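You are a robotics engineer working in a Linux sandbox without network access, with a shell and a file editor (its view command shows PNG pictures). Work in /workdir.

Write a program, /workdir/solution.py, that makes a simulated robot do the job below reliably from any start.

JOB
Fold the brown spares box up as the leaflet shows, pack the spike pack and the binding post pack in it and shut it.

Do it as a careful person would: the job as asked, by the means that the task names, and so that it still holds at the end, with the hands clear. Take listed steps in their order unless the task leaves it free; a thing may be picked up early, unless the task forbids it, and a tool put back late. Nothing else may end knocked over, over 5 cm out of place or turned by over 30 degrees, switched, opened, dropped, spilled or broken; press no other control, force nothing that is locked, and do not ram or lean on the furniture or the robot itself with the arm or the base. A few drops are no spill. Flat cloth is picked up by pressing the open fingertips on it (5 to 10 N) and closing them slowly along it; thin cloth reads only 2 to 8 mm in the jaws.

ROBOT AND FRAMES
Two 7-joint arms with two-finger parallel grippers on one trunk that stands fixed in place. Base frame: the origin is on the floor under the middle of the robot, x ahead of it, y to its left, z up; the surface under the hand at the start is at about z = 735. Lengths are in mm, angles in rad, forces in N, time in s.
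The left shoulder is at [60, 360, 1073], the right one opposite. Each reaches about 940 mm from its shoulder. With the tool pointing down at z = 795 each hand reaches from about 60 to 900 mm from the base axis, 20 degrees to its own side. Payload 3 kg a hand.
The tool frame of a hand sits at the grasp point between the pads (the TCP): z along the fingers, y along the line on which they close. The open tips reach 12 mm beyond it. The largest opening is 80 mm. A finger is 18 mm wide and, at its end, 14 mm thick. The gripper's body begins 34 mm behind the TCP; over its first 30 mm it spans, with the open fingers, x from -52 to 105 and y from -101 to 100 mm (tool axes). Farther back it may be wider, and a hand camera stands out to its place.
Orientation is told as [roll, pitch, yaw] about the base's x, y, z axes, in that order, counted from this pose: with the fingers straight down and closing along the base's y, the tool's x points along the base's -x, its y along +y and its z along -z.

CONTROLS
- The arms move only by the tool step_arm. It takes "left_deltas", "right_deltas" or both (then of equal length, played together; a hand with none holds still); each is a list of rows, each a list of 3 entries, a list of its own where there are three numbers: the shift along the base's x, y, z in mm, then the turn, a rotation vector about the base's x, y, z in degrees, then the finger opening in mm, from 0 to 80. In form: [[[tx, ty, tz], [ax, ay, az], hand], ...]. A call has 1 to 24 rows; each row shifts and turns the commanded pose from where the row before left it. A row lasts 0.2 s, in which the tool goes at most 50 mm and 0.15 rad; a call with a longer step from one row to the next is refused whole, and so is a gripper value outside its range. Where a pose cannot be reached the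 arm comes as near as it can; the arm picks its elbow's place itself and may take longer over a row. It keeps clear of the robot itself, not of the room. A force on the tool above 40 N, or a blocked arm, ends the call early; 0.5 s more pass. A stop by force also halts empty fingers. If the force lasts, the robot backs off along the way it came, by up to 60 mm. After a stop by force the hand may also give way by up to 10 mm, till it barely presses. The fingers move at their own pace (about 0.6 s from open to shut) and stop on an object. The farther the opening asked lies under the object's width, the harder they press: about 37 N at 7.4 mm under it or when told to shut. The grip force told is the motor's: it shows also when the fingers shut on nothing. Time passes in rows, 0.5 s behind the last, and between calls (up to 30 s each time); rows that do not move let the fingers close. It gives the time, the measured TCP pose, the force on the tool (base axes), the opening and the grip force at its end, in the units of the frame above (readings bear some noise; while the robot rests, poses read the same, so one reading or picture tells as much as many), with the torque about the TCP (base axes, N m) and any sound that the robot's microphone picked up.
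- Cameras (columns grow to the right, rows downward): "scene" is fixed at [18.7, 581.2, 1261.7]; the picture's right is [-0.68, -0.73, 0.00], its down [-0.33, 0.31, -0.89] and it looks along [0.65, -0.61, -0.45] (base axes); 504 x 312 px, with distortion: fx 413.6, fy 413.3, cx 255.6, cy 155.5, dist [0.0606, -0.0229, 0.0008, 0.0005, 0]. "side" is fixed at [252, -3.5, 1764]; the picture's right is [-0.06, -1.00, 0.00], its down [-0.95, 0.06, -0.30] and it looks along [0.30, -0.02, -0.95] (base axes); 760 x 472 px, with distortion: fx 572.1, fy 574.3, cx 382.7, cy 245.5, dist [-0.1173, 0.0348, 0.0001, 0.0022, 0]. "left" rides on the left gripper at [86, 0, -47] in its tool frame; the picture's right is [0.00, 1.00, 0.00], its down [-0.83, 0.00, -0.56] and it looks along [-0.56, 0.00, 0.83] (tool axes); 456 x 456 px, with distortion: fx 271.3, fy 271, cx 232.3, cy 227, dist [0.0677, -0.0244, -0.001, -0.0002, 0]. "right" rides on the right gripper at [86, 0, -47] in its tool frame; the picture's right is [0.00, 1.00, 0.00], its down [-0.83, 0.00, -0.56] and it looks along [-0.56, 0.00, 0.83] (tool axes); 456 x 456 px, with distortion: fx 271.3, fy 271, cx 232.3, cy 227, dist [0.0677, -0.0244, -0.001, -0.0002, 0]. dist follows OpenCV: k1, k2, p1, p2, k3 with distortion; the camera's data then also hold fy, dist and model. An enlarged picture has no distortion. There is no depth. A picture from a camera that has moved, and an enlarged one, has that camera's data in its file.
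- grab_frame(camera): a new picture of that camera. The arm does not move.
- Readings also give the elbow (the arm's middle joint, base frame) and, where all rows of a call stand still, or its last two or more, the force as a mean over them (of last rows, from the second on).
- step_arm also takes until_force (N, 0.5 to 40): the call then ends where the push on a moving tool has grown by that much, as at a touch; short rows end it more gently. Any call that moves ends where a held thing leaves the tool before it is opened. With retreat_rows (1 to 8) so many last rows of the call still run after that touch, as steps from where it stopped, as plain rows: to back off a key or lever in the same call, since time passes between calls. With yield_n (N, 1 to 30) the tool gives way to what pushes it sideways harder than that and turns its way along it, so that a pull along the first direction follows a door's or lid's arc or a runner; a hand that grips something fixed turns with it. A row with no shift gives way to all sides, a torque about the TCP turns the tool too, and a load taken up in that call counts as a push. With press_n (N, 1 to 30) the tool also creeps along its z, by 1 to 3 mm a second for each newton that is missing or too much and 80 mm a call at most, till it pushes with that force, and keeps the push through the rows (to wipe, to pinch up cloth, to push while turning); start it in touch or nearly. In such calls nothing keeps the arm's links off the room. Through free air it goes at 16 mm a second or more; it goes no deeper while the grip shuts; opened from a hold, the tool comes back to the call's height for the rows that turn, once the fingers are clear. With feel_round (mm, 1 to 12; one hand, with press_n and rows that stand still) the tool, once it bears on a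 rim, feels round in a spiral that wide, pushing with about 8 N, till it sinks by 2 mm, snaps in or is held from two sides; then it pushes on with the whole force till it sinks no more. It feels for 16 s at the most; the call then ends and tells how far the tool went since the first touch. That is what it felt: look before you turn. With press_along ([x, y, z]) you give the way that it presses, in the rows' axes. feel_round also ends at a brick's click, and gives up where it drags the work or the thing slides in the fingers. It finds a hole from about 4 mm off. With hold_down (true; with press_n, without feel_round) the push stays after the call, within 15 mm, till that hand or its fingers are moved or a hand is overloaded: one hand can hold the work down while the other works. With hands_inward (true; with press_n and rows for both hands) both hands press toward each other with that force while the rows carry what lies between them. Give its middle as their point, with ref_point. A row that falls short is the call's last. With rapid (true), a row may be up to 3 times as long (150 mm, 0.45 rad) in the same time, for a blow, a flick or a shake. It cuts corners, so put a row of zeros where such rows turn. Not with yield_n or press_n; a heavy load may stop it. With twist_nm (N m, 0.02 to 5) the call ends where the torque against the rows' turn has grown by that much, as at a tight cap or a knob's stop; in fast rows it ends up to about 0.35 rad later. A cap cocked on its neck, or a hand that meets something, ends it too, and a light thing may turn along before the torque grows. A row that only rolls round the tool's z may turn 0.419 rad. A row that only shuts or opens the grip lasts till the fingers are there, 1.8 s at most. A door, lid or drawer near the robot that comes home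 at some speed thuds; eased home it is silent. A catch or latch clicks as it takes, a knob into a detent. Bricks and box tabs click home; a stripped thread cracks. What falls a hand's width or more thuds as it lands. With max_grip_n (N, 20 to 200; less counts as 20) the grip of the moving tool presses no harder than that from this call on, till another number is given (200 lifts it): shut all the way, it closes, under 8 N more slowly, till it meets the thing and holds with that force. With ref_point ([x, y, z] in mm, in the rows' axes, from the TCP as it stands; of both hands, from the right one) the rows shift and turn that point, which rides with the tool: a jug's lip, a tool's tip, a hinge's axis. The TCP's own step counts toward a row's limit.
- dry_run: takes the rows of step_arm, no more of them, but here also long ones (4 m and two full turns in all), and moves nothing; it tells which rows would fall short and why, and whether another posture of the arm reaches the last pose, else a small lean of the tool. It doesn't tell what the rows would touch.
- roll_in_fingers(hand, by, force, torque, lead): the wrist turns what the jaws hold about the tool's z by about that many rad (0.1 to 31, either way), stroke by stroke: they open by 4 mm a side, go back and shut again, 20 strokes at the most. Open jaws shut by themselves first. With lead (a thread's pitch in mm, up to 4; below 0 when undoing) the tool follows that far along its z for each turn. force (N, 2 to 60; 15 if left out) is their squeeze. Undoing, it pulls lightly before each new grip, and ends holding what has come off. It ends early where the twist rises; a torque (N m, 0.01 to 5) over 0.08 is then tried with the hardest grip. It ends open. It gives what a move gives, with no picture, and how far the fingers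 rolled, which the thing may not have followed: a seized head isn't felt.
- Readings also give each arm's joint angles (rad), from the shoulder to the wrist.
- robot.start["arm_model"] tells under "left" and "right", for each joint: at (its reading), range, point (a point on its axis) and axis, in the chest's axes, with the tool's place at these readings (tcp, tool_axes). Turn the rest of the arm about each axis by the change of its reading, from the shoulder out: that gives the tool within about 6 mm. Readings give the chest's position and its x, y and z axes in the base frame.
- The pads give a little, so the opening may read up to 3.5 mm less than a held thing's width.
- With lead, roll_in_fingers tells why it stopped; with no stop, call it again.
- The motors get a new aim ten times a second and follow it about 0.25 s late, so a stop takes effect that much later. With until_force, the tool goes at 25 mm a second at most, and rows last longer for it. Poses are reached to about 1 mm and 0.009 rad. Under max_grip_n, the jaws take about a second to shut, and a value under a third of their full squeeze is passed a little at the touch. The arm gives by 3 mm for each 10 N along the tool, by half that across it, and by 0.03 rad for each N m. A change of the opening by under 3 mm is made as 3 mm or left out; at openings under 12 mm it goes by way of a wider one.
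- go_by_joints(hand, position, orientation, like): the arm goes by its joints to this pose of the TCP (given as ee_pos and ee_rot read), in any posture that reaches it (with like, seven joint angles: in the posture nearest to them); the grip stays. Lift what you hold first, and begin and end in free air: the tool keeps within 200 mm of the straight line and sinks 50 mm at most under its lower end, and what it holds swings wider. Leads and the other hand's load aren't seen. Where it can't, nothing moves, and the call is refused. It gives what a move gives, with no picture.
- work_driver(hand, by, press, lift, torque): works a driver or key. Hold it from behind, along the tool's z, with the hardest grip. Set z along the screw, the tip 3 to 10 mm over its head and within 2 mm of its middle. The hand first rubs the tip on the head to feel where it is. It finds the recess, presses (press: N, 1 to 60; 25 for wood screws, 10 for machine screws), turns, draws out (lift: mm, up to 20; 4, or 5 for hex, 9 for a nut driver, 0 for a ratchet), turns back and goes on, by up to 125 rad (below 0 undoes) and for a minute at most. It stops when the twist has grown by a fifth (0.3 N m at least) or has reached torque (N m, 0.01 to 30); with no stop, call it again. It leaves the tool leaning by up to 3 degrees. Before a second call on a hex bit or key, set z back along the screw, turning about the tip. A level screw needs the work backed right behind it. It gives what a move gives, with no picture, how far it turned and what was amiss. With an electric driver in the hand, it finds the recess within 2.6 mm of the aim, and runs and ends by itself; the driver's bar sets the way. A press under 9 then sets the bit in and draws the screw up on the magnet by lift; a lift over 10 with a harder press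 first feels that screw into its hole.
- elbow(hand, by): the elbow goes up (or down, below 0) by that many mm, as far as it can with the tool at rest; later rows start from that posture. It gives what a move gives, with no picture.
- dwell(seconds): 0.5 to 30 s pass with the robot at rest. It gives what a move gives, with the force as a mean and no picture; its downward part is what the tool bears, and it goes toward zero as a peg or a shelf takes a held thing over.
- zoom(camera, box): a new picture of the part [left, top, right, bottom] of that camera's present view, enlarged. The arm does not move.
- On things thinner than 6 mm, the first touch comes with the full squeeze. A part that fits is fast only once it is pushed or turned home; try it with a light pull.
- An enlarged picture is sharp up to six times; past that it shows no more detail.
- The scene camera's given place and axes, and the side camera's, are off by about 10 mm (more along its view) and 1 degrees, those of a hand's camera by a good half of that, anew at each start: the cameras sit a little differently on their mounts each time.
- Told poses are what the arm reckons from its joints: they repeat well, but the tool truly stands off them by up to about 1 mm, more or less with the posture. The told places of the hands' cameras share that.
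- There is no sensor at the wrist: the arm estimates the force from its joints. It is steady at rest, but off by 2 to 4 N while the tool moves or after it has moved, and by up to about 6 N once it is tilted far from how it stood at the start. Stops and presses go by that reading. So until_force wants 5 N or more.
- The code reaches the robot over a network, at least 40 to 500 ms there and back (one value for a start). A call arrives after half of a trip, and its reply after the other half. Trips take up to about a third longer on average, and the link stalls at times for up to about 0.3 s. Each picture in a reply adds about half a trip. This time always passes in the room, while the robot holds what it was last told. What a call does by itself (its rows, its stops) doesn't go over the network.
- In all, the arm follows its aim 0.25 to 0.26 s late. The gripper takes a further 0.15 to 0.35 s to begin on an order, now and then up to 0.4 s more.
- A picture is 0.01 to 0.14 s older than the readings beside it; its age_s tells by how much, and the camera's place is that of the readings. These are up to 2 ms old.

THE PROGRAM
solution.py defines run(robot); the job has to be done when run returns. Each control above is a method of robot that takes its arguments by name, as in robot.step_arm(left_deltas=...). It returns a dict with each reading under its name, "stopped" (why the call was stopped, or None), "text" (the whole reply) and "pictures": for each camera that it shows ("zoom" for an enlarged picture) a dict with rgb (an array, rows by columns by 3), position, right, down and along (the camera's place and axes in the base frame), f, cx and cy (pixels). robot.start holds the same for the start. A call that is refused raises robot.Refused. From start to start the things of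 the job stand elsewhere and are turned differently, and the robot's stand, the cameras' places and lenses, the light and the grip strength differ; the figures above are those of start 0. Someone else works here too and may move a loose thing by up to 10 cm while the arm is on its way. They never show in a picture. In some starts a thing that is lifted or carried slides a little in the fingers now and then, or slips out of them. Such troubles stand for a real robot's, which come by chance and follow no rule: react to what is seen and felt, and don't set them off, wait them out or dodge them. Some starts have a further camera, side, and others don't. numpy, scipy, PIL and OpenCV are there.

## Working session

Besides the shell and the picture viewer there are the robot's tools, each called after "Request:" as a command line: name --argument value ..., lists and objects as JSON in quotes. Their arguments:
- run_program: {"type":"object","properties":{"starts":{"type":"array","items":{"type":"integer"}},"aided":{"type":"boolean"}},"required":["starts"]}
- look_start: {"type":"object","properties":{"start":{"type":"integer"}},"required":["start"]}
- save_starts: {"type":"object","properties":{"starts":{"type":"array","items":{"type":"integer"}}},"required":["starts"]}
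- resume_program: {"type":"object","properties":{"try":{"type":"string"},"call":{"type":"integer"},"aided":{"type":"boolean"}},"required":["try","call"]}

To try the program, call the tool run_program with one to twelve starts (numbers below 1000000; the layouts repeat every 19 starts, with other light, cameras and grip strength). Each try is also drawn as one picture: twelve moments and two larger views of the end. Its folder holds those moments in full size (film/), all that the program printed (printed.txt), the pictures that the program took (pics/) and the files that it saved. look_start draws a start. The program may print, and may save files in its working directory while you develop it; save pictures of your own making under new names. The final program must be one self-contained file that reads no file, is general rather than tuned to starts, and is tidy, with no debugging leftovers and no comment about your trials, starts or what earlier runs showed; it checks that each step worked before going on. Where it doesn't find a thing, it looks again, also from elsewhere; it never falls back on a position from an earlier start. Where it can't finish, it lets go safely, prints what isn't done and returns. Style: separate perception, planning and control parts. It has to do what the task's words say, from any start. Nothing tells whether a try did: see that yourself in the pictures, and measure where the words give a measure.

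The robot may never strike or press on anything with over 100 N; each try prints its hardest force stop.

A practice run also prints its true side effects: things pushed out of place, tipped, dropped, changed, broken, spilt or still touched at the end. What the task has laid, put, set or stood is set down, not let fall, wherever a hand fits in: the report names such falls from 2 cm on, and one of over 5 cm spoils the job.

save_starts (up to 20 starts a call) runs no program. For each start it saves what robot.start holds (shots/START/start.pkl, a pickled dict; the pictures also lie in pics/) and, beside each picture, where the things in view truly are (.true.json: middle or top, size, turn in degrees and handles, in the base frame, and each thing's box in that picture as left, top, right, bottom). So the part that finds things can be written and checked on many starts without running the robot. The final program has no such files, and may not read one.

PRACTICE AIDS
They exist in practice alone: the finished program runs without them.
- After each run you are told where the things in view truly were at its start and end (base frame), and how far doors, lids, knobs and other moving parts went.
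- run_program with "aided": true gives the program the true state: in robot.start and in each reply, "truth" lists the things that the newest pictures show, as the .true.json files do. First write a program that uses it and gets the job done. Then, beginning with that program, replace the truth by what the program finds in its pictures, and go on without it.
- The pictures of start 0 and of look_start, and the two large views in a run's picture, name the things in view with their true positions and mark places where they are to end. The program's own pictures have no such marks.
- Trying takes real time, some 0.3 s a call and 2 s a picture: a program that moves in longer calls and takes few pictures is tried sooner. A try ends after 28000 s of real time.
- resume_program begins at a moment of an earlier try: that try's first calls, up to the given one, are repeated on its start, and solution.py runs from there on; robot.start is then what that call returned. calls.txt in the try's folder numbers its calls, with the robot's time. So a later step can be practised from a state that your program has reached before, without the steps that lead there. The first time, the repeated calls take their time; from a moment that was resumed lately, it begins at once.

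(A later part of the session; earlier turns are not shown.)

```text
truly, parts that move: brown spares box lid turns from 90 (shut) to 0 (open) degrees: 0 at the start, -0.6 to 94.6 on the way, 94.6 at the end; brown spares box back wall turns from 90 (shut) to 0 (open) degrees: -0 at the start, -1.2 to 90.5 on the way, 87.7 at the end; brown spares box right lid wing turns from 90 (shut) to 0 (open) degrees: 0 at the start, 0 to 163.9 on the way, 92.8 at the end; brown spares box right back ear turns from 90 (shut) to 0 (open) degrees: 0 at the start, -68.5 to 147.3 on the way, 89.5 at the end; brown spares box left lid wing turns from 90 (shut) to 0 (open) degrees: 0 at the start, 0 to 166.1 on the way, 98 at the end; brown spares box left back ear turns from 90 (shut) to 0 (open) degrees: 0 at the start, -39.6 to 150.2 on the way, 89.5 at the end; brown spares box lid flap turns from 90 (shut) to 0 (open) degrees: 0 at the start, 0 to 112.3 on the way, 85.1 at the end; brown spares box right side turns from 90 (shut) to 0 (open) degrees: 0 at the start, 0 to 159.3 on the way, 89.8 at the end
DONE 916.8

start 116: the program ran to its end; ended at 978 s after 501 calls; force stops 0; side effects: none; picture: runs/077_start116/film.png
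truly, at the start (base frame, mm): brown spares box middle [517.0, -8.0, 736.0], turned 140.0 degrees; spike pack middle [630.0, 215.0, 746.0], turned -90.0 degrees; brown spares box inside top [516.0, -10.0, 738.0], turned 140.0 degrees; binding post pack middle [467.0, 288.0, 746.0], turned -109.0 degrees; oak diffuser block middle [530.0, 495.0, 760.0], turned -85.0 degrees; oak diffuser block middle [530.0, 575.0, 780.0], turned -90.0 degrees; cherry diffuser block middle [655.0, 495.0, 775.0], turned -86.0 degrees; walnut diffuser block middle [655.0, 575.0, 765.0], turned -89.0 degrees; brown spares box back wall middle [445.0, -95.0, 736.0], turned to -0.0 degrees (shut 90.0, open 0.0); brown spares box right back ear middle [355.0, -20.0, 736.0], turned to 0.0 degrees (shut 90.0, open 0.0); brown spares box lid middle [377.0, -177.0, 736.0], turned to -0.0 degrees (shut 90.0, open 0.0); brown spares box right lid wing middle [292.0, -111.0, 736.0], turned to 0.0 degrees (shut 90.0, open 0.0); brown spares box right front ear middle [498.0, 153.0, 736.0], turned to -0.0 degrees (shut 90.0, open 0.0); brown spares box right side middle [426.0, 66.0, 736.0], turned to 0.0 degrees (shut 90.0, open 0.0); brown spares box left back ear middle [535.0, -169.0, 736.0], turned to 0.0 degrees (shut 90.0, open 0.0); brown spares box left lid wing middle [457.0, -248.0, 736.0], turned to 0.0 degrees (shut 90.0, open 0.0)
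truly, at the end (base frame, mm): brown spares box middle [550.0, -3.0, 736.0], turned 179.0 degrees; spike pack middle [519.0, -39.0, 749.0], turned -91.0 degrees; brown spares box inside top [550.0, -5.0, 738.0], turned 179.0 degrees; binding post pack middle [582.0, 16.0, 749.0], turned -91.0 degrees; brown spares box right front ear middle [490.0, 81.0, 762.0], turned to 89.6 degrees (shut 90.0, open 0.0); brown spares box wall top middle [552.0, 81.0, 788.0], turned to 86.9 degrees (shut 90.0, open 0.0); brown spares box right side middle [459.0, -1.0, 762.0], turned to 90.2 degrees (shut 90.0, open 0.0); brown spares box right lid wing middle [464.0, -6.0, 765.0], turned to 93.2 degrees (shut 90.0, open 0.0); brown spares box front wall middle [552.0, 84.0, 762.0], turned to 89.4 degrees (shut 90.0, open 0.0); brown spares box inner wall middle [552.0, 77.0, 763.0], turned to 92.3 degrees (shut 90.0, open 0.0); brown spares box lid flap middle [552.0, 72.0, 761.0], turned to 85.6 degrees (shut 90.0, open 0.0); brown spares box lid middle [550.0, -10.0, 785.0], turned to 94.2 degrees (shut 90.0, open 0.0); brown spares box left front ear middle [614.0, 79.0, 762.0], turned to 89.6 degrees (shut 90.0, open 0.0); brown spares box right back ear middle [486.0, -85.0, 762.0], turned to 89.5 degrees (shut 90.0, open 0.0); brown spares box back wall middle [549.0, -91.0, 762.0], turned to 87.7 degrees (shut 90.0, open 0.0); brown spares box left lid wing middle [636.0, -9.0, 765.0], turned to 94.0 degrees (shut 90.0, open 0.0)
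truly, parts that move: brown spares box back wall turns from 90 (shut) to 0 (open) degrees: -0 at the start, -1.3 to 90.5 on the way, 87.7 at the end; brown spares box right back ear turns from 90 (shut) to 0 (open) degrees: 0 at the start, -63.9 to 149.1 on the way, 89.5 at the end; brown spares box lid turns from 90 (shut) to 0 (open) degrees: -0 at the start, -0.3 to 94.2 on the way, 94.2 at the end; brown spares box right lid wing turns from 90 (shut) to 0 (open) degrees: 0 at the start, 0 to 162.5 on the way, 93.2 at the end; brown spares box right front ear turns from 90 (shut) to 0 (open) degrees: -0 at the start, -63.6 to 145.3 on the way, 89.6 at the end; brown spares box right side turns from 90 (shut) to 0 (open) degrees: 0 at the start, 0 to 158.1 on the way, 90.2 at the end; brown spares box left back ear turns from 90 (shut) to 0 (open) degrees: 0 at the start, -47.9 to 153.2 on the way, 89.5 at the end; brown spares box left lid wing turns from 90 (shut) to 0 (open) degrees: 0 at the start, 0 to 159.3 on the way, 94 at the end
packing the spike pack: the spike pack is not in the fingers
DONE 973.1

start 117: the program ran to its end; ended at 856 s after 391 calls; force stops 0; side effects: none; picture: runs/077_start117/film.png
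truly, at the start (base frame, mm): brown spares box middle [588.0, -169.0, 736.0], turned -178.0 degrees; spike pack middle [704.0, 99.0, 746.0], turned -17.0 degrees; brown spares box inside top [588.0, -170.0, 738.0], turned -178.0 degrees; binding post pack middle [493.0, 144.0, 746.0], turned 16.0 degrees; brown spares box back wall middle [593.0, -281.0, 736.0], turned to -0.0 degrees (shut 90.0, open 0.0); brown spares box left side middle [705.0, -164.0, 736.0], turned to 0.0 degrees (shut 90.0, open 0.0); brown spares box left back ear middle [710.0, -276.0, 736.0], turned to 0.0 degrees (shut 90.0, open 0.0); brown spares box right side middle [471.0, -173.0, 736.0], turned to 0.0 degrees (shut 90.0, open 0.0); brown spares box right back ear middle [476.0, -285.0, 736.0], turned to 0.0 degrees (shut 90.0, open 0.0); brown spares box lid middle [597.0, -388.0, 736.0], turned to 0.0 degrees (shut 90.0, open 0.0); brown spares box front wall middle [584.0, -56.0, 736.0], turned to -0.0 degrees (shut 90.0, open 0.0); brown spares box left lid wing middle [704.0, -387.0, 736.0], turned to 0.0 degrees (shut 90.0, open 0.0); brown spares box left front ear middle [701.0, -52.0, 736.0], turned to -0.0 degrees (shut 90.0, open 0.0); cherry diffuser block middle [655.0, 445.0, 775.0], turned -86.0 degrees; brown spares box inner wall middle [582.0, 1.0, 736.0], turned to -0.0 degrees (shut 90.0, open 0.0); brown spares box wall top middle [583.0, -28.0, 736.0], turned to -0.0 degrees (shut 90.0, open 0.0)
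truly, at the end (base frame, mm): brown spares box middle [541.0, -94.0, 736.0], turned 179.0 degrees; spike pack middle [509.0, -131.0, 749.0], turned -91.0 degrees; brown spares box inside top [541.0, -96.0, 738.0], turned 179.0 degrees; binding post pack middle [573.0, -73.0, 749.0], turned -91.0 degrees; brown spares box right front ear middle [480.0, -10.0, 762.0], turned to 89.6 degrees (shut 90.0, open 0.0); brown spares box wall top middle [542.0, -11.0, 788.0], turned to 87.5 degrees (shut 90.0, open 0.0); brown spares box right side middle [450.0, -93.0, 762.0], turned to 90.1 degrees (shut 90.0, open 0.0); brown spares box right lid wing middle [455.0, -98.0, 764.0], turned to 92.9 degrees (shut 90.0, open 0.0); brown spares box front wall middle [543.0, -8.0, 762.0], turned to 89.4 degrees (shut 90.0, open 0.0); brown spares box inner wall middle [542.0, -15.0, 763.0], turned to 91.7 degrees (shut 90.0, open 0.0); brown spares box lid flap middle [542.0, -19.0, 760.0], turned to 85.1 degrees (shut 90.0, open 0.0); brown spares box lid middle [541.0, -101.0, 784.0], turned to 94.6 degrees (shut 90.0, open 0.0); brown spares box left front ear middle [605.0, -12.0, 762.0], turned to 89.6 degrees (shut 90.0, open 0.0); brown spares box right back ear middle [477.0, -177.0, 762.0], turned to 89.5 degrees (shut 90.0, open 0.0); brown spares box back wall middle [540.0, -182.0, 762.0], turned to 87.7 degrees (shut 90.0, open 0.0); brown spares box left lid wing middle [626.0, -100.0, 764.0], turned to 96.2 degrees (shut 90.0, open 0.0)
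truly, parts that move: brown spares box back wall turns from 90 (shut) to 0 (open) degrees: -0 at the start, -1.7 to 90.5 on the way, 87.7 at the end; brown spares box left side turns from 90 (shut) to 0 (open) degrees: 0 at the start, 0 to 155.8 on the way, 90 at the end; brown spares box left back ear turns from 90 (shut) to 0 (open) degrees: 0 at the start, -55.4 to 151.7 on the way, 89.5 at the end; brown spares box right side turns from 90 (shut) to 0 (open) degrees: 0 at the start, 0 to 159.4 on the way, 90.1 at the end; brown spares box right back ear turns from 90 (shut) to 0 (open) degrees: 0 at the start, -68.8 to 150 on the way, 89.5 at the end; brown spares box lid turns from 90 (shut) to 0 (open) degrees: 0 at the start, -0.6 to 94.6 on the way, 94.6 at the end; brown spares box front wall turns from 90 (shut) to 0 (open) degrees: -0 at the start, -2.3 to 90.6 on the way, 89.4 at the end; brown spares box left lid wing turns from 90 (shut) to 0 (open) degrees: 0 at the start, 0 to 162.5 on the way, 96.2 at the end
DONE 850.8

start 119: the program ran to its end; ended at 1024 s after 567 calls; force stops 3, the hardest at 40 N; side effects: none; picture: runs/077_start119/film.png
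truly, at the start (base frame, mm): brown spares box middle [476.0, -203.0, 736.0], turned -170.0 degrees; spike pack middle [511.0, 77.0, 746.0], turned 121.0 degrees; brown spares box inside top [476.0, -205.0, 738.0], turned -170.0 degrees; binding post pack middle [389.0, 77.0, 746.0], turned 69.0 degrees; brown spares box back wall middle [496.0, -314.0, 736.0], turned to -0.0 degrees (shut 90.0, open 0.0); brown spares box right side middle [361.0, -225.0, 736.0], turned to 0.0 degrees (shut 90.0, open 0.0); brown spares box left side middle [591.0, -182.0, 736.0], turned to 0.0 degrees (shut 90.0, open 0.0); brown spares box front wall middle [456.0, -93.0, 736.0], turned to -0.0 degrees (shut 90.0, open 0.0); brown spares box right back ear middle [381.0, -334.0, 736.0], turned to 0.0 degrees (shut 90.0, open 0.0); brown spares box left back ear middle [611.0, -292.0, 736.0], turned to 0.0 degrees (shut 90.0, open 0.0); brown spares box wall top middle [450.0, -65.0, 736.0], turned to -0.0 degrees (shut 90.0, open 0.0); brown spares box right front ear middle [341.0, -114.0, 736.0], turned to -0.0 degrees (shut 90.0, open 0.0); brown spares box inner wall middle [445.0, -37.0, 736.0], turned to -0.0 degrees (shut 90.0, open 0.0); brown spares box left front ear middle [571.0, -72.0, 736.0], turned to -0.0 degrees (shut 90.0, open 0.0); brown spares box lid middle [515.0, -419.0, 736.0], turned to 0.0 degrees (shut 90.0, open 0.0); brown spares box right lid wing middle [411.0, -442.0, 736.0], turned to 0.0 degrees (shut 90.0, open 0.0)
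truly, at the end (base frame, mm): brown spares box middle [494.0, -139.0, 736.0], turned 179.0 degrees; spike pack middle [462.0, -175.0, 749.0], turned 89.0 degrees; brown spares box inside top [494.0, -140.0, 738.0], turned 179.0 degrees; binding post pack middle [527.0, -119.0, 749.0], turned 89.0 degrees; brown spares box right front ear middle [433.0, -54.0, 762.0], turned to 89.6 degrees (shut 90.0, open 0.0); brown spares box wall top middle [495.0, -55.0, 788.0], turned to 86.6 degrees (shut 90.0, open 0.0); brown spares box right side middle [402.0, -137.0, 762.0], turned to 89.6 degrees (shut 90.0, open 0.0); brown spares box right lid wing middle [408.0, -142.0, 764.0], turned to 94.1 degrees (shut 90.0, open 0.0); brown spares box front wall middle [495.0, -52.0, 762.0], turned to 89.4 degrees (shut 90.0, open 0.0); brown spares box inner wall middle [495.0, -59.0, 763.0], turned to 92.6 degrees (shut 90.0, open 0.0); brown spares box lid flap middle [495.0, -63.0, 760.0], turned to 85.4 degrees (shut 90.0, open 0.0); brown spares box lid middle [494.0, -145.0, 784.0], turned to 94.4 degrees (shut 90.0, open 0.0); brown spares box left front ear middle [557.0, -56.0, 762.0], turned to 89.6 degrees (shut 90.0, open 0.0); brown spares box back wall middle [493.0, -226.0, 762.0], turned to 87.9 degrees (shut 90.0, open 0.0); brown spares box left lid wing middle [579.0, -144.0, 764.0], turned to 95.2 degrees (shut 90.0, open 0.0); brown spares box left side middle [585.0, -140.0, 762.0], turned to 90.1 degrees (shut 90.0, open 0.0)
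truly, parts that move: brown spares box back wall turns from 90 (shut) to 0 (open) degrees: -0 at the start, -1.6 to 90.5 on the way, 87.9 at the end; brown spares box right side turns from 90 (shut) to 0 (open) degrees: 0 at the start, 0 to 146 on the way, 89.6 at the end; brown spares box left side turns from 90 (shut) to 0 (open) degrees: 0 at the start, 0 to 155.8 on the way, 90.1 at the end; brown spares box front wall turns from 90 (shut) to 0 (open) degrees: -0 at the start, -1 to 90.6 on the way, 89.4 at the end; brown spares box right back ear turns from 90 (shut) to 0 (open) degrees: 0 at the start, -23.2 to 150.8 on the way, 89.5 at the end; brown spares box left back ear turns from 90 (shut) to 0 (open) degrees: 0 at the start, -55.3 to 148.5 on the way, 89.5 at the end; brown spares box wall top turns from 90 (shut) to 0 (open) degrees: -0 at the start, -0.6 to 98.1 on the way, 86.6 at the end; brown spares box right front ear turns from 90 (shut) to 0 (open) degrees: -0 at the start, -22.9 to 143.6 on the way, 89.6 at the end
folding the near side: stopped in row 13 (right hand): the force on the tool passed its limit at 40 N (the readings are from after the stop); the commanded pose is now the measured one
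folding the near side: stopped in row 12 (right hand): the force on the tool passed its limit at 40 N (the readings are from after the stop); the commanded pose is now the measured one
folding the near side: stopped in row 13 (right hand): the force on the tool passed its limit at 40 N (the readings are from after the stop); the commanded pose is now the measured one
DONE 1019.4

start 122: the program ran to its end; ended at 754 s after 390 calls; force stops 0; side effects: none; picture: runs/077_start122/film.png
truly, at the start (base frame, mm): brown spares box middle [570.0, -54.0, 736.0], turned -169.0 degrees; spike pack middle [701.0, 182.0, 746.0], turned -140.0 degrees; brown spares box inside top [570.0, -55.0, 738.0], turned -169.0 degrees; binding post pack middle [613.0, 308.0, 746.0], turned -113.0 degrees; brown spares box back wall middle [591.0, -164.0, 736.0], turned to -0.0 degrees (shut 90.0, open 0.0); brown spares box left back ear middle [705.0, -142.0, 736.0], turned to 0.0 degrees (shut 90.0, open 0.0); brown spares box left side middle [685.0, -32.0, 736.0], turned to 0.0 degrees (shut 90.0, open 0.0); brown spares box lid middle [610.0, -269.0, 736.0], turned to 0.0 degrees (shut 90.0, open 0.0); brown spares box left lid wing middle [716.0, -253.0, 736.0], turned to 0.0 degrees (shut 90.0, open 0.0); brown spares box right back ear middle [475.0, -185.0, 736.0], turned to 0.0 degrees (shut 90.0, open 0.0); brown spares box right side middle [455.0, -75.0, 736.0], turned to 0.0 degrees (shut 90.0, open 0.0); brown spares box front wall middle [549.0, 57.0, 736.0], turned to -0.0 degrees (shut 90.0, open 0.0); brown spares box left front ear middle [664.0, 78.0, 736.0], turned to -0.0 degrees (shut 90.0, open 0.0); oak diffuser block middle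 [580.0, 495.0, 760.0], turned -85.0 degrees; brown spares box wall top middle [544.0, 85.0, 736.0], turned to -0.0 degrees (shut 90.0, open 0.0); cherry diffuser block middle [705.0, 495.0, 775.0], turned -86.0 degrees
truly, at the end (base frame, mm): brown spares box middle [597.0, -34.0, 736.0], turned -177.0 degrees; spike pack middle [570.0, -71.0, 749.0], turned 93.0 degrees; brown spares box inside top [597.0, -36.0, 738.0], turned -177.0 degrees; binding post pack middle [627.0, -13.0, 749.0], turned -87.0 degrees; brown spares box right front ear middle [531.0, 46.0, 762.0], turned to 89.6 degrees (shut 90.0, open 0.0); brown spares box wall top middle [593.0, 49.0, 788.0], turned to 87.9 degrees (shut 90.0, open 0.0); brown spares box right side middle [506.0, -39.0, 762.0], turned to 89.8 degrees (shut 90.0, open 0.0); brown spares box right lid wing middle [512.0, -43.0, 765.0], turned to 95.0 degrees (shut 90.0, open 0.0); brown spares box front wall middle [593.0, 52.0, 762.0], turned to 89.4 degrees (shut 90.0, open 0.0); brown spares box inner wall middle [593.0, 45.0, 763.0], turned to 91.2 degrees (shut 90.0, open 0.0); brown spares box lid flap middle [593.0, 41.0, 761.0], turned to 85.6 degrees (shut 90.0, open 0.0); brown spares box lid middle [597.0, -41.0, 785.0], turned to 94.2 degrees (shut 90.0, open 0.0); brown spares box left front ear middle [655.0, 52.0, 762.0], turned to 89.6 degrees (shut 90.0, open 0.0); brown spares box right back ear middle [538.0, -121.0, 762.0], turned to 89.5 degrees (shut 90.0, open 0.0); brown spares box back wall middle [602.0, -122.0, 762.0], turned to 87.8 degrees (shut 90.0, open 0.0); brown spares box left lid wing middle [683.0, -34.0, 765.0], turned to 93.3 degrees (shut 90.0, open 0.0)
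truly, parts that move: brown spares box back wall turns from 90 (shut) to 0 (open) degrees: -0 at the start, -1.6 to 90.5 on the way, 87.8 at the end; brown spares box left back ear turns from 90 (shut) to 0 (open) degrees: 0 at the start, -34.6 to 149.6 on the way, 89.5 at the end; brown spares box left side turns from 90 (shut) to 0 (open) degrees: 0 at the start, 0 to 150 on the way, 89.6 at the end; brown spares box lid turns from 90 (shut) to 0 (open) degrees: 0 at the start, -0.5 to 94.2 on the way, 94.2 at the end; brown spares box left lid wing turns from 90 (shut) to 0 (open) degrees: 0 at the start, 0 to 161.4 on the way, 93.3 at the end; brown spares box right back ear turns from 90 (shut) to 0 (open) degrees: 0 at the start, -70.8 to 148.9 on the way, 89.5 at the end; brown spares box right side turns from 90 (shut) to 0 (open) degrees: 0 at the start, 0 to 160.1 on the way, 89.8 at the end; brown spares box front wall turns from 90 (shut) to 0 (open) degrees: -0 at the start, -0.9 to 90.6 on the way, 89.4 at the end
DONE 749.3

start 123: the program ran to its end; ended at 818 s after 412 calls; force stops 0; side effects: none; picture: runs/077_start123/film.png
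truly, at the start (base frame, mm): brown spares box middle [495.0, -193.0, 736.0], turned -169.0 degrees; spike pack middle [636.0, 62.0, 746.0], turned -97.0 degrees; brown spares box inside top [496.0, -195.0, 738.0], turned -169.0 degrees; binding post pack middle [552.0, 175.0, 746.0], turned 32.0 degrees; brown spares box back wall middle [516.0, -304.0, 736.0], turned to -0.0 degrees (shut 90.0, open 0.0); brown spares box lid middle [536.0, -409.0, 736.0], turned to 0.0 degrees (shut 90.0, open 0.0); brown spares box left back ear middle [631.0, -282.0, 736.0], turned to 0.0 degrees (shut 90.0, open 0.0); brown spares box left lid wing middle [641.0, -393.0, 736.0], turned to 0.0 degrees (shut 90.0, open 0.0); brown spares box lid flap middle [554.0, -510.0, 736.0], turned to 0.0 degrees (shut 90.0, open 0.0); brown spares box right lid wing middle [431.0, -432.0, 736.0], turned to 0.0 degrees (shut 90.0, open 0.0); brown spares box left side middle [611.0, -172.0, 736.0], turned to 0.0 degrees (shut 90.0, open 0.0); brown spares box right back ear middle [401.0, -325.0, 736.0], turned to 0.0 degrees (shut 90.0, open 0.0); leaflet middle [861.0, 0.0, 868.0], turned 90.0 degrees; leaflet middle [858.0, -454.0, 868.0], turned -95.0 degrees; brown spares box right side middle [380.0, -215.0, 736.0], turned to 0.0 degrees (shut 90.0, open 0.0); brown spares box left front ear middle [590.0, -61.0, 736.0], turned to -0.0 degrees (shut 90.0, open 0.0)
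truly, at the end (base frame, mm): brown spares box middle [541.0, -101.0, 736.0], turned 179.0 degrees; spike pack middle [510.0, -135.0, 749.0], turned -91.0 degrees; brown spares box inside top [541.0, -102.0, 738.0], turned 179.0 degrees; binding post pack middle [572.0, -79.0, 749.0], turned -91.0 degrees; brown spares box right front ear middle [480.0, -16.0, 762.0], turned to 89.6 degrees (shut 90.0, open 0.0); brown spares box wall top middle [542.0, -17.0, 788.0], turned to 87.0 degrees (shut 90.0, open 0.0); brown spares box right side middle [450.0, -99.0, 762.0], turned to 89.9 degrees (shut 90.0, open 0.0); brown spares box right lid wing middle [456.0, -104.0, 765.0], turned to 95.7 degrees (shut 90.0, open 0.0); brown spares box front wall middle [542.0, -14.0, 762.0], turned to 89.4 degrees (shut 90.0, open 0.0); brown spares box inner wall middle [542.0, -21.0, 763.0], turned to 92.2 degrees (shut 90.0, open 0.0); brown spares box lid flap middle [542.0, -25.0, 761.0], turned to 85.4 degrees (shut 90.0, open 0.0); brown spares box lid middle [541.0, -108.0, 785.0], turned to 94.3 degrees (shut 90.0, open 0.0); brown spares box left front ear middle [605.0, -18.0, 762.0], turned to 89.6 degrees (shut 90.0, open 0.0); brown spares box right back ear middle [477.0, -183.0, 762.0], turned to 89.5 degrees (shut 90.0, open 0.0); brown spares box back wall middle [540.0, -188.0, 762.0], turned to 87.7 degrees (shut 90.0, open 0.0); brown spares box left side middle [633.0, -102.0, 762.0], turned to 89.8 degrees (shut 90.0, open 0.0)
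truly, parts that move: brown spares box back wall turns from 90 (shut) to 0 (open) degrees: -0 at the start, -0.6 to 90.5 on the way, 87.7 at the end; brown spares box lid turns from 90 (shut) to 0 (open) degrees: 0 at the start, -0.6 to 94.3 on the way, 94.3 at the end; brown spares box left back ear turns from 90 (shut) to 0 (open) degrees: 0 at the start, -39.1 to 151.8 on the way, 89.5 at the end; brown spares box left lid wing turns from 90 (shut) to 0 (open) degrees: 0 at the start, 0 to 162.3 on the way, 95.2 at the end; brown spares box lid flap turns from 90 (shut) to 0 (open) degrees: 0 at the start, 0 to 104.9 on the way, 85.4 at the end; brown spares box right lid wing turns from 90 (shut) to 0 (open) degrees: 0 at the start, 0 to 163.5 on the way, 95.7 at the end; brown spares box left side turns from 90 (shut) to 0 (open) degrees: 0 at the start, 0 to 151.2 on the way, 89.8 at the end; brown spares box right back ear turns from 90 (shut) to 0 (open) degrees: 0 at the start, -64.5 to 151.7 on the way, 89.5 at the end
DONE 813.0

start 124: the program ran to its end; ended at 897 s after 393 calls; force stops 0; side effects: none; picture: runs/077_start124/film.png
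truly, at the start (base frame, mm): brown spares box middle [515.0, -132.0, 736.0], turned -168.0 degrees; spike pack middle [601.0, 86.0, 746.0], turned 172.0 degrees; brown spares box inside top [515.0, -134.0, 738.0], turned -168.0 degrees; binding post pack middle [544.0, 173.0, 746.0], turned -165.0 degrees; cherry diffuser block middle [655.0, 395.0, 775.0], turned -86.0 degrees; oak diffuser block middle [530.0, 395.0, 760.0], turned -85.0 degrees; oak diffuser block middle [530.0, 475.0, 780.0], turned -90.0 degrees; brown spares box left back ear middle [652.0, -218.0, 736.0], turned to 0.0 degrees (shut 90.0, open 0.0); brown spares box back wall middle [537.0, -242.0, 736.0], turned to -0.0 degrees (shut 90.0, open 0.0); walnut diffuser block middle [655.0, 475.0, 765.0], turned -89.0 degrees; brown spares box left lid wing middle [664.0, -329.0, 736.0], turned to 0.0 degrees (shut 90.0, open 0.0); brown spares box lid middle [558.0, -347.0, 736.0], turned to 0.0 degrees (shut 90.0, open 0.0); brown spares box inner wall middle [481.0, 34.0, 736.0], turned to -0.0 degrees (shut 90.0, open 0.0); brown spares box left front ear middle [607.0, 2.0, 736.0], turned to -0.0 degrees (shut 90.0, open 0.0); brown spares box left side middle [629.0, -109.0, 736.0], turned to 0.0 degrees (shut 90.0, open 0.0); brown spares box wall top middle [486.0, 6.0, 736.0], turned to -0.0 degrees (shut 90.0, open 0.0)
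truly, at the end (base frame, mm): brown spares box middle [542.0, -105.0, 736.0], turned 180.0 degrees; spike pack middle [509.0, -141.0, 749.0], turned 90.0 degrees; brown spares box inside top [542.0, -106.0, 738.0], turned 180.0 degrees; binding post pack middle [572.0, -85.0, 749.0], turned 90.0 degrees; brown spares box right front ear middle [480.0, -21.0, 762.0], turned to 89.6 degrees (shut 90.0, open 0.0); brown spares box wall top middle [542.0, -21.0, 788.0], turned to 88.7 degrees (shut 90.0, open 0.0); brown spares box right side middle [450.0, -104.0, 762.0], turned to 89.9 degrees (shut 90.0, open 0.0); brown spares box right lid wing middle [456.0, -108.0, 765.0], turned to 94.4 degrees (shut 90.0, open 0.0); brown spares box front wall middle [543.0, -18.0, 762.0], turned to 89.4 degrees (shut 90.0, open 0.0); brown spares box inner wall middle [542.0, -25.0, 763.0], turned to 90.5 degrees (shut 90.0, open 0.0); brown spares box lid flap middle [542.0, -29.0, 760.0], turned to 85.3 degrees (shut 90.0, open 0.0); brown spares box lid middle [542.0, -112.0, 784.0], turned to 94.4 degrees (shut 90.0, open 0.0); brown spares box left front ear middle [605.0, -22.0, 762.0], turned to 89.6 degrees (shut 90.0, open 0.0); brown spares box right back ear middle [478.0, -187.0, 762.0], turned to 89.5 degrees (shut 90.0, open 0.0); brown spares box back wall middle [541.0, -192.0, 762.0], turned to 87.7 degrees (shut 90.0, open 0.0); brown spares box left lid wing middle [627.0, -110.0, 765.0], turned to 96.4 degrees (shut 90.0, open 0.0)
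truly, parts that move: brown spares box left back ear turns from 90 (shut) to 0 (open) degrees: 0 at the start, -59.1 to 150.7 on the way, 89.5 at the end; brown spares box back wall turns from 90 (shut) to 0 (open) degrees: -0 at the start, -1.3 to 90.5 on the way, 87.7 at the end; brown spares box left lid wing turns from 90 (shut) to 0 (open) degrees: 0 at the start, 0 to 163.6 on the way, 96.4 at the end; brown spares box lid turns from 90 (shut) to 0 (open) degrees: 0 at the start, -0.7 to 94.4 on the way, 94.4 at the end; brown spares box inner wall turns from 90 (shut) to 0 (open) degrees: -0 at the start, -0.6 to 109.2 on the way, 90.5 at the end; brown spares box left front ear turns from 90 (shut) to 0 (open) degrees: -0 at the start, -58.8 to 143.4 on the way, 89.6 at the end; brown spares box left side turns from 90 (shut) to 0 (open) degrees: 0 at the start, 0 to 157 on the way, 89.9 at the end; brown spares box wall top turns from 90 (shut) to 0 (open) degrees: -0 at the start, -0.7 to 98.3 on the way, 88.7 at the end
DONE 890.2

start 126: the program ran to its end; ended at 844 s after 438 calls; force stops 0; side effects: none; picture: runs/077_start126/film.png
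truly, at the start (base frame, mm): brown spares box middle [679.0, -163.0, 736.0], turned 157.0 degrees; spike pack middle [742.0, 171.0, 746.0], turned -82.0 degrees; brown spares box inside top [678.0, -165.0, 738.0], turned 157.0 degrees; binding post pack middle [599.0, 105.0, 746.0], turned -49.0 degrees; brown spares box right back ear middle [528.0, -222.0, 736.0], turned to 0.0 degrees (shut 90.0, open 0.0); brown spares box right lid wing middle [495.0, -328.0, 736.0], turned to 0.0 degrees (shut 90.0, open 0.0); brown spares box right side middle [571.0, -118.0, 736.0], turned to 0.0 degrees (shut 90.0, open 0.0); oak diffuser block middle [630.0, 395.0, 760.0], turned -85.0 degrees; cherry diffuser block middle [755.0, 395.0, 775.0], turned -86.0 degrees; brown spares box back wall middle [636.0, -267.0, 736.0], turned to -0.0 degrees (shut 90.0, open 0.0); brown spares box lid middle [595.0, -366.0, 736.0], turned to 0.0 degrees (shut 90.0, open 0.0); brown spares box right front ear middle [614.0, -14.0, 736.0], turned to -0.0 degrees (shut 90.0, open 0.0); brown spares box inner wall middle [744.0, -6.0, 736.0], turned to -0.0 degrees (shut 90.0, open 0.0); oak diffuser block middle [630.0, 475.0, 780.0], turned -90.0 degrees; brown spares box wall top middle [733.0, -33.0, 736.0], turned to -0.0 degrees (shut 90.0, open 0.0); brown spares box front wall middle [722.0, -59.0, 736.0], turned to -0.0 degrees (shut 90.0, open 0.0)
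truly, at the end (base frame, mm): brown spares box middle [589.0, -65.0, 736.0], turned -180.0 degrees; spike pack middle [558.0, -101.0, 749.0], turned -90.0 degrees; binding post pack middle [620.0, -46.0, 749.0], turned -91.0 degrees; brown spares box wall top middle [589.0, 18.0, 788.0], turned to 88.3 degrees (shut 90.0, open 0.0); brown spares box right side middle [498.0, -65.0, 762.0], turned to 90.1 degrees (shut 90.0, open 0.0); brown spares box right lid wing middle [503.0, -70.0, 765.0], turned to 93.3 degrees (shut 90.0, open 0.0); brown spares box front wall middle [589.0, 21.0, 762.0], turned to 89.4 degrees (shut 90.0, open 0.0); brown spares box inner wall middle [589.0, 14.0, 763.0], turned to 90.9 degrees (shut 90.0, open 0.0); brown spares box lid flap middle [589.0, 10.0, 761.0], turned to 85.4 degrees (shut 90.0, open 0.0); brown spares box lid middle [589.0, -72.0, 785.0], turned to 94.4 degrees (shut 90.0, open 0.0); brown spares box left front ear middle [651.0, 18.0, 762.0], turned to 89.6 degrees (shut 90.0, open 0.0); brown spares box right back ear middle [526.0, -149.0, 762.0], turned to 89.5 degrees (shut 90.0, open 0.0); brown spares box back wall middle [589.0, -153.0, 762.0], turned to 87.7 degrees (shut 90.0, open 0.0); brown spares box left lid wing middle [674.0, -70.0, 765.0], turned to 96.9 degrees (shut 90.0, open 0.0); brown spares box left side middle [681.0, -65.0, 762.0], turned to 89.8 degrees (shut 90.0, open 0.0); brown spares box left back ear middle [652.0, -149.0, 762.0], turned to 89.5 degrees (shut 90.0, open 0.0)
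truly, parts that move: brown spares box right back ear turns from 90 (shut) to 0 (open) degrees: 0 at the start, -69.9 to 148.6 on the way, 89.5 at the end; brown spares box right lid wing turns from 90 (shut) to 0 (open) degrees: 0 at the start, 0 to 164.3 on the way, 93.3 at the end; brown spares box right side turns from 90 (shut) to 0 (open) degrees: 0 at the start, -0.1 to 159.8 on the way, 90.1 at the end; brown spares box back wall turns from 90 (shut) to 0 (open) degrees: -0 at the start, -1.6 to 90.5 on the way, 87.7 at the end; brown spares box lid turns from 90 (shut) to 0 (open) degrees: 0 at the start, -0.6 to 94.4 on the way, 94.4 at the end; brown spares box right front ear turns from 90 (shut) to 0 (open) degrees: -0 at the start, -69.6 to 144.7 on the way, 89.6 at the end; brown spares box inner wall turns from 90 (shut) to 0 (open) degrees: -0 at the start, -0.2 to 109.7 on the way, 90.9 at the end; brown spares box wall top turns from 90 (shut) to 0 (open) degrees: -0 at the start, -0.4 to 97.6 on the way, 88.3 at the end
DONE 838.9

start 127: the program ran to its end; ended at 829 s after 396 calls; force stops 0; side effects: none; picture: runs/077_start127/film.png
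truly, at the start (base frame, mm): brown spares box middle [591.0, -16.0, 736.0], turned -176.0 degrees; spike pack middle [731.0, 188.0, 746.0], turned 151.0 degrees; brown spares box inside top [591.0, -17.0, 738.0], turned -176.0 degrees; binding post pack middle [606.0, 299.0, 746.0], turned 28.0 degrees; brown spares box back wall middle [598.0, -128.0, 736.0], turned to -0.0 degrees (shut 90.0, open 0.0); brown spares box lid middle [605.0, -235.0, 736.0], turned to 0.0 degrees (shut 90.0, open 0.0); brown spares box left lid wing middle [712.0, -231.0, 736.0], turned to 0.0 degrees (shut 90.0, open 0.0); brown spares box left back ear middle [715.0, -120.0, 736.0], turned to 0.0 degrees (shut 90.0, open 0.0); brown spares box right lid wing middle [498.0, -245.0, 736.0], turned to 0.0 degrees (shut 90.0, open 0.0); brown spares box right back ear middle [481.0, -135.0, 736.0], turned to 0.0 degrees (shut 90.0, open 0.0); brown spares box lid flap middle [611.0, -337.0, 736.0], turned to 0.0 degrees (shut 90.0, open 0.0); oak diffuser block middle [630.0, 495.0, 760.0], turned -85.0 degrees; brown spares box left side middle [708.0, -8.0, 736.0], turned to 0.0 degrees (shut 90.0, open 0.0); brown spares box right side middle [474.0, -23.0, 736.0], turned to -0.0 degrees (shut 90.0, open 0.0); oak diffuser block middle [630.0, 575.0, 780.0], turned -90.0 degrees; cherry diffuser block middle [755.0, 495.0, 775.0], turned -86.0 degrees
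truly, at the end (base frame, mm): brown spares box middle [590.0, -10.0, 736.0], turned -180.0 degrees; spike pack middle [561.0, -46.0, 749.0], turned 90.0 degrees; brown spares box inside top [590.0, -12.0, 738.0], turned -180.0 degrees; binding post pack middle [622.0, 10.0, 749.0], turned -90.0 degrees; brown spares box right front ear middle [527.0, 73.0, 762.0], turned to 89.6 degrees (shut 90.0, open 0.0); brown spares box wall top middle [590.0, 74.0, 788.0], turned to 86.9 degrees (shut 90.0, open 0.0); brown spares box right side middle [498.0, -10.0, 762.0], turned to 90.0 degrees (shut 90.0, open 0.0); brown spares box right lid wing middle [505.0, -14.0, 765.0], turned to 95.4 degrees (shut 90.0, open 0.0); brown spares box front wall middle [590.0, 77.0, 762.0], turned to 89.4 degrees (shut 90.0, open 0.0); brown spares box inner wall middle [590.0, 70.0, 763.0], turned to 92.3 degrees (shut 90.0, open 0.0); brown spares box lid flap middle [590.0, 66.0, 761.0], turned to 86.1 degrees (shut 90.0, open 0.0); brown spares box lid middle [590.0, -16.0, 785.0], turned to 93.8 degrees (shut 90.0, open 0.0); brown spares box left front ear middle [652.0, 74.0, 762.0], turned to 89.6 degrees (shut 90.0, open 0.0); brown spares box right back ear middle [527.0, -94.0, 762.0], turned to 89.5 degrees (shut 90.0, open 0.0); brown spares box back wall middle [590.0, -97.0, 762.0], turned to 88.2 degrees (shut 90.0, open 0.0); brown spares box left lid wing middle [675.0, -13.0, 765.0], turned to 95.0 degrees (shut 90.0, open 0.0)
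truly, parts that move: brown spares box back wall turns from 90 (shut) to 0 (open) degrees: -0 at the start, -1.2 to 90.5 on the way, 88.2 at the end; brown spares box lid turns from 90 (shut) to 0 (open) degrees: 0 at the start, -0.5 to 93.8 on the way, 93.8 at the end; brown spares box left lid wing turns from 90 (shut) to 0 (open) degrees: 0 at the start, 0 to 160.3 on the way, 95 at the end; brown spares box left back ear turns from 90 (shut) to 0 (open) degrees: 0 at the start, -35.1 to 148.9 on the way, 89.5 at the end; brown spares box right lid wing turns from 90 (shut) to 0 (open) degrees: 0 at the start, 0 to 163.8 on the way, 95.4 at the end; brown spares box right back ear turns from 90 (shut) to 0 (open) degrees: 0 at the start, -69.1 to 150.2 on the way, 89.5 at the end; brown spares box lid flap turns from 90 (shut) to 0 (open) degrees: 0 at the start, 0 to 107.4 on the way, 86.1 at the end; brown spares box left side turns from 90 (shut) to 0 (open) degrees: 0 at the start, 0 to 150.1 on the way, 89.5 at the end
DONE 823.7

start 129: the program ran to its end; ended at 781 s after 407 calls; force stops 1, the hardest at 40 N; side effects: none; picture: runs/077_start129/film.png
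truly, at the start (base frame, mm): brown spares box middle [550.0, -196.0, 736.0], turned 175.0 degrees; spike pack middle [649.0, 53.0, 746.0], turned -62.0 degrees; brown spares box inside top [550.0, -198.0, 738.0], turned 175.0 degrees; binding post pack middle [498.0, 145.0, 746.0], turned -2.0 degrees; cherry diffuser block middle [605.0, 395.0, 775.0], turned -86.0 degrees; brown spares box back wall middle [539.0, -308.0, 736.0], turned to -0.0 degrees (shut 90.0, open 0.0); brown spares box right back ear middle [423.0, -296.0, 736.0], turned to 0.0 degrees (shut 90.0, open 0.0); brown spares box right side middle [433.0, -185.0, 736.0], turned to 0.0 degrees (shut 90.0, open 0.0); leaflet middle [811.0, 0.0, 868.0], turned 90.0 degrees; brown spares box right lid wing middle [423.0, -408.0, 736.0], turned to 0.0 degrees (shut 90.0, open 0.0); brown spares box lid middle [529.0, -414.0, 736.0], turned to 0.0 degrees (shut 90.0, open 0.0); brown spares box inner wall middle [566.0, -27.0, 736.0], turned to -0.0 degrees (shut 90.0, open 0.0); oak diffuser block middle [480.0, 395.0, 760.0], turned -85.0 degrees; brown spares box left back ear middle [656.0, -318.0, 736.0], turned to 0.0 degrees (shut 90.0, open 0.0); brown spares box wall top middle [563.0, -56.0, 736.0], turned to -0.0 degrees (shut 90.0, open 0.0); brown spares box left side middle [667.0, -207.0, 736.0], turned to 0.0 degrees (shut 90.0, open 0.0)
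truly, at the end (base frame, mm): brown spares box middle [494.0, -131.0, 736.0], turned 180.0 degrees; spike pack middle [463.0, -167.0, 749.0], turned -90.0 degrees; brown spares box inside top [494.0, -133.0, 738.0], turned 180.0 degrees; binding post pack middle [524.0, -112.0, 749.0], turned -90.0 degrees; brown spares box right front ear middle [432.0, -48.0, 762.0], turned to 89.6 degrees (shut 90.0, open 0.0); brown spares box wall top middle [494.0, -48.0, 788.0], turned to 87.8 degrees (shut 90.0, open 0.0); brown spares box right side middle [402.0, -131.0, 762.0], turned to 90.1 degrees (shut 90.0, open 0.0); brown spares box right lid wing middle [409.0, -136.0, 765.0], turned to 95.3 degrees (shut 90.0, open 0.0); brown spares box front wall middle [494.0, -45.0, 762.0], turned to 89.4 degrees (shut 90.0, open 0.0); brown spares box inner wall middle [494.0, -52.0, 763.0], turned to 91.4 degrees (shut 90.0, open 0.0); brown spares box lid flap middle [494.0, -56.0, 761.0], turned to 85.4 degrees (shut 90.0, open 0.0); brown spares box lid middle [494.0, -138.0, 785.0], turned to 94.4 degrees (shut 90.0, open 0.0); brown spares box left front ear middle [556.0, -48.0, 762.0], turned to 89.6 degrees (shut 90.0, open 0.0); brown spares box back wall middle [494.0, -219.0, 762.0], turned to 87.7 degrees (shut 90.0, open 0.0); brown spares box left lid wing middle [578.0, -136.0, 765.0], turned to 97.6 degrees (shut 90.0, open 0.0); brown spares box left side middle [585.0, -132.0, 762.0], turned to 89.9 degrees (shut 90.0, open 0.0)
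truly, parts that move: brown spares box back wall turns from 90 (shut) to 0 (open) degrees: -0 at the start, -0.7 to 90.5 on the way, 87.7 at the end; brown spares box right back ear turns from 90 (shut) to 0 (open) degrees: 0 at the start, -69.1 to 152.2 on the way, 89.5 at the end; brown spares box right side turns from 90 (shut) to 0 (open) degrees: 0 at the start, 0 to 159.5 on the way, 90.1 at the end; brown spares box right lid wing turns from 90 (shut) to 0 (open) degrees: 0 at the start, 0 to 163.5 on the way, 95.3 at the end; brown spares box lid turns from 90 (shut) to 0 (open) degrees: 0 at the start, -0.1 to 94.4 on the way, 94.4 at the end; brown spares box inner wall turns from 90 (shut) to 0 (open) degrees: -0 at the start, -0.1 to 110.4 on the way, 91.4 at the end; brown spares box left back ear turns from 90 (shut) to 0 (open) degrees: 0 at the start, -48.8 to 149.8 on the way, 89.5 at the end; brown spares box wall top turns from 90 (shut) to 0 (open) degrees: -0 at the start, -0.3 to 98.8 on the way, 87.8 at the end
folding the near side: stopped in row 16 (left hand): the force on the tool passed its limit at 40 N (the readings are from after the stop); the commanded pose is now the measured one
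DONE 775.7
```

View /workdir/runs/077_start119/film.png

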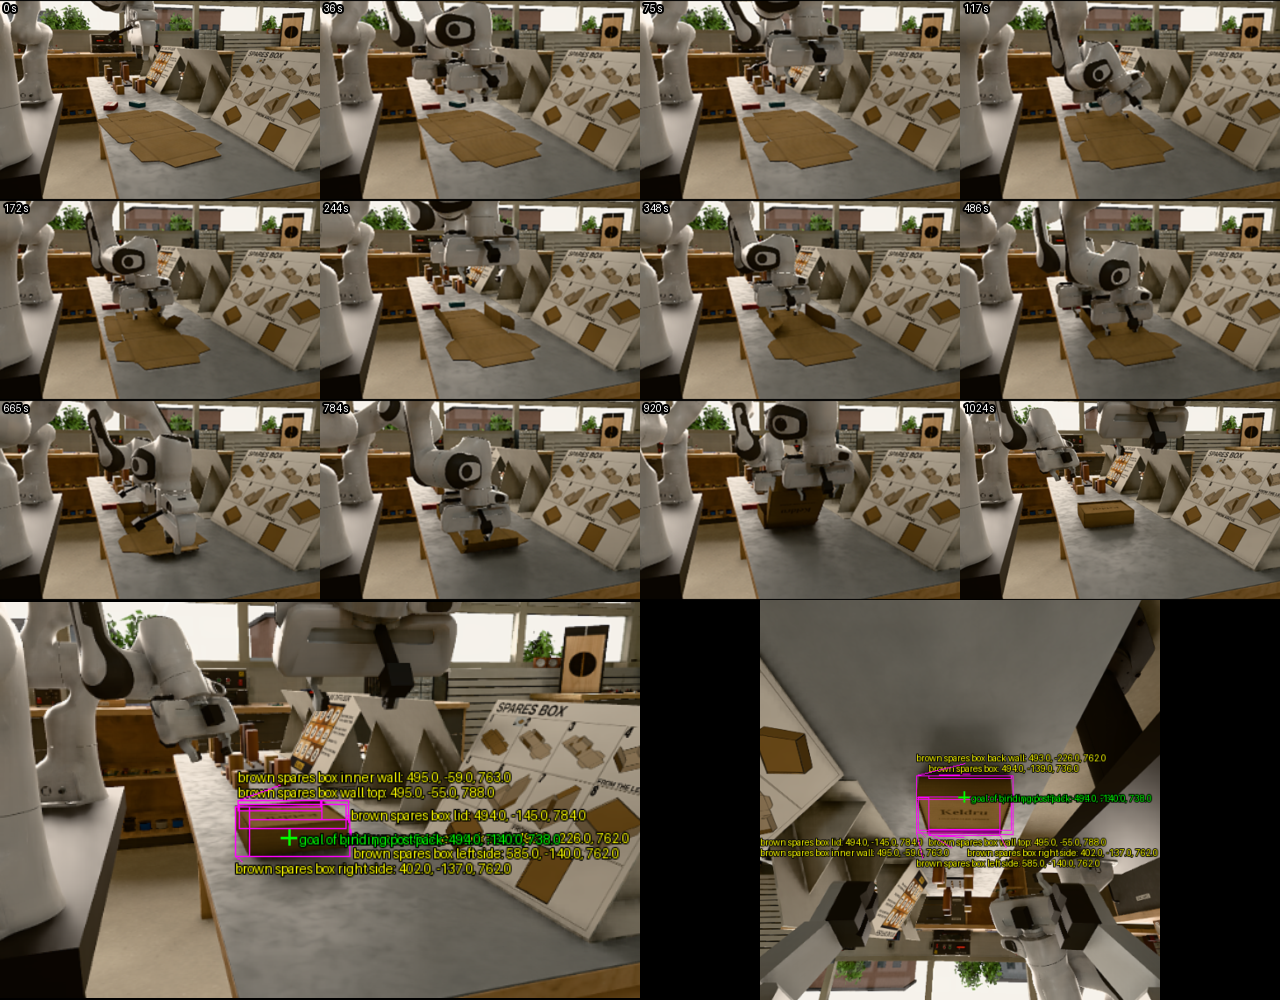

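```bash
cd /workdir && cp -r src src_077 && for s in 119; do awk '/==== 2/,/==== 3/' runs/077_start$s/log.txt | grep -B7 -A3 '!! stopped' | cut -c1-150; done
```

```text
    [142] 220s R(-119,19,70.1) F-1,1,-0 w65 g0 | FS=91 NS=17 FF=-25 FB=-25 | box 481 -203 -1.2 z1
  [143] LOOK r at 480 -204 -1.1 err -0.7 -0.9 0.1 q 0.96 FS92/91 NS18/17 FF-24/-25 NF0/0 FB-23/-25 NB1/0
    [144] 221s R(-110,20,20.1) F-1,-0,2 w80 g0 | FS=91 NS=17 FF=-25 FB=-25 | box 481 -203 -1.2 z1
    [145] 227s R(-74,20,41.5) F-6,-1,-1 w80 g0 | FS=91 NS=65 FF=-25 FB=-25 BW=-2 | box 483 -203 -0.7 z4
    [146] 228s R(-63,20,45.9) F-5,1,-2 w80 g0 | FS=91 NS=78 FF=-25 FB=-25 BW=-2 | box 483 -203 -0.7 z4
    [147] 231s R(-24,19,30.5) F-4,-1,7 w80 g0 | FS=91 NS=135 FF=-25 FB=-25 | box 483 -203 -0.7
    [148] 234s R(-21,20,24.0) F-3,1,8 w80 g0 | FS=91 NS=143 FF=-25 NF=-15 FB=-25 NB=-15 | box 486 -203 -0.8
    !! stopped in row 13 (right hand): the force on the tool passed its limit at 40 N (the readings are from after the stop); the commanded pose is no
PRINT folding the near side: stopped in row 13 (right hand): the force on the tool passed its limit at 40 N (the readings are from after the stop); th
    [149] 236s R(-32,18,107.8) F-1,1,-1 w80 g0 | FS=91 NS=79 FF=-25 NF=-5 FB=-25 NB=-5 | box 498 -201 2.2 z1
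    [150] 236s R(-32,18,110.5) F-0,1,-1 w80 g0 | FS=91 NS=79 FF=-25 NF=-5 FB=-25 NB=-5 | box 498 -201 2.2 z1
--
    [161] 250s L(-2,164,3.1) F-3,4,20 w70 g0 | FS=91 NS=79 FF=-25 NF=-5 FB~-25 NB=-5 | box 496 -200 2.6 z1
    [162] 252s R(-118,20,100.1) F1,1,0 w65 g0 | FS=91 NS=79 FF=-25 NF=-5 FB=-25 NB=-5 | box 496 -200 2.5 z1
  [163] LOOK r at 495 -201 2.5 err -0.9 -1.0 -0.0 q 0.95 FS91/91 NS79/79 FF-24/-25 NF-4/-5 FB-26/-25 NB-6/-5
    [164] 255s R(-82,19,58.0) F0,1,0 w80 g0 | FS=91 NS=79 FF=-25 NF=-5 FB=-25 NB=-5 | box 496 -200 2.5 z1
    [165] 258s R(-60,19,45.6) F-2,-1,-1 w80 g0 | FS=91 NS=81 FF=-25 NF=-5 FB=-25 NB=-5 | box 496 -200 2.5 z1
    [166] 261s R(-23,20,29.2) F-5,-1,5 w80 g0 | FS=91 NS=138 FF=-25 NF=-5 FB=-25 NB=-5 | box 497 -200 2.6
    [167] 264s R(-20,20,23.2) F-2,2,8 w80 g0 | FS=91 NS=144 FF=-25 NF=-18 FB=-25 NB=-19 | box 500 -200 2.4
    !! stopped in row 12 (right hand): the force on the tool passed its limit at 40 N (the readings are from after the stop); the commanded pose is no
PRINT folding the near side: stopped in row 12 (right hand): the force on the tool passed its limit at 40 N (the readings are from after the stop); th
    [168] 265s R(-32,18,108.2) F-1,1,-1 w80 g0 | FS=91 NS=83 FF=-25 NF=-6 FB=-25 NB=-6 | box 512 -197 5.3 z1
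    [169] 266s R(-32,19,110.1) F-0,2,-1 w80 g0 | FS=91 NS=82 FF=-25 NF=-6 FB=-25 NB=-6 | box 512 -197 5.3 z1
--
    [193] 295s L(-1,163,2.9) F-3,4,21 w70 g0 | FS=91 NS=80 FF=-25 NF=-6 FB~-25 NB=-6 | box 489 -196 0.8 z1
    [194] 297s R(-118,21,100.4) F0,0,0 w66 g0 | FS=91 NS=80 FF=-25 NF=-6 FB=-25 NB=-6 | box 489 -196 0.8 z1
  [195] LOOK r at 488 -196 0.8 err -0.4 -0.4 0.0 q 0.94 FS91/91 NS79/80 FF-25/-25 NF-5/-6 FB-26/-25 NB-6/-6
    [196] 299s R(-81,20,56.7) F-1,1,-1 w80 g0 | FS=91 NS=80 FF=-25 NF=-6 FB=-25 NB=-6 | box 489 -196 0.8 z1
    [197] 302s R(-60,19,46.8) F-2,1,-1 w80 g0 | FS=91 NS=82 FF=-25 NF=-6 FB=-25 NB=-6 | box 489 -196 0.8 z1
    [198] 305s R(-23,19,30.0) F-3,1,3 w80 g1 | FS=91 NS=138 FF=-25 NF=-6 FB=-25 NB=-6 | box 489 -196 0.8
    [199] 308s R(-20,20,23.5) F-3,2,7 w80 g1 | FS=91 NS=145 FF=-25 NF=-21 FB=-25 NB=-21 | box 491 -196 0.6
    !! stopped in row 13 (right hand): the force on the tool passed its limit at 40 N (the readings are from after the stop); the commanded pose is no
PRINT folding the near side: stopped in row 13 (right hand): the force on the tool passed its limit at 40 N (the readings are from after the stop); th
    [200] 309s R(-27,19,107.8) F-1,1,-1 w80 g0 | FS=90 NS=84 FF=-25 NF=-7 FB=-25 NB=-7 | box 500 -195 2.1 z1
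    [201] 310s R(-27,19,109.8) F-1,0,-1 w80 g0 | FS=90 NS=84 FF=-25 NF=-7 FB=-25 NB=-7 | box 500 -195 2.1 z1
```

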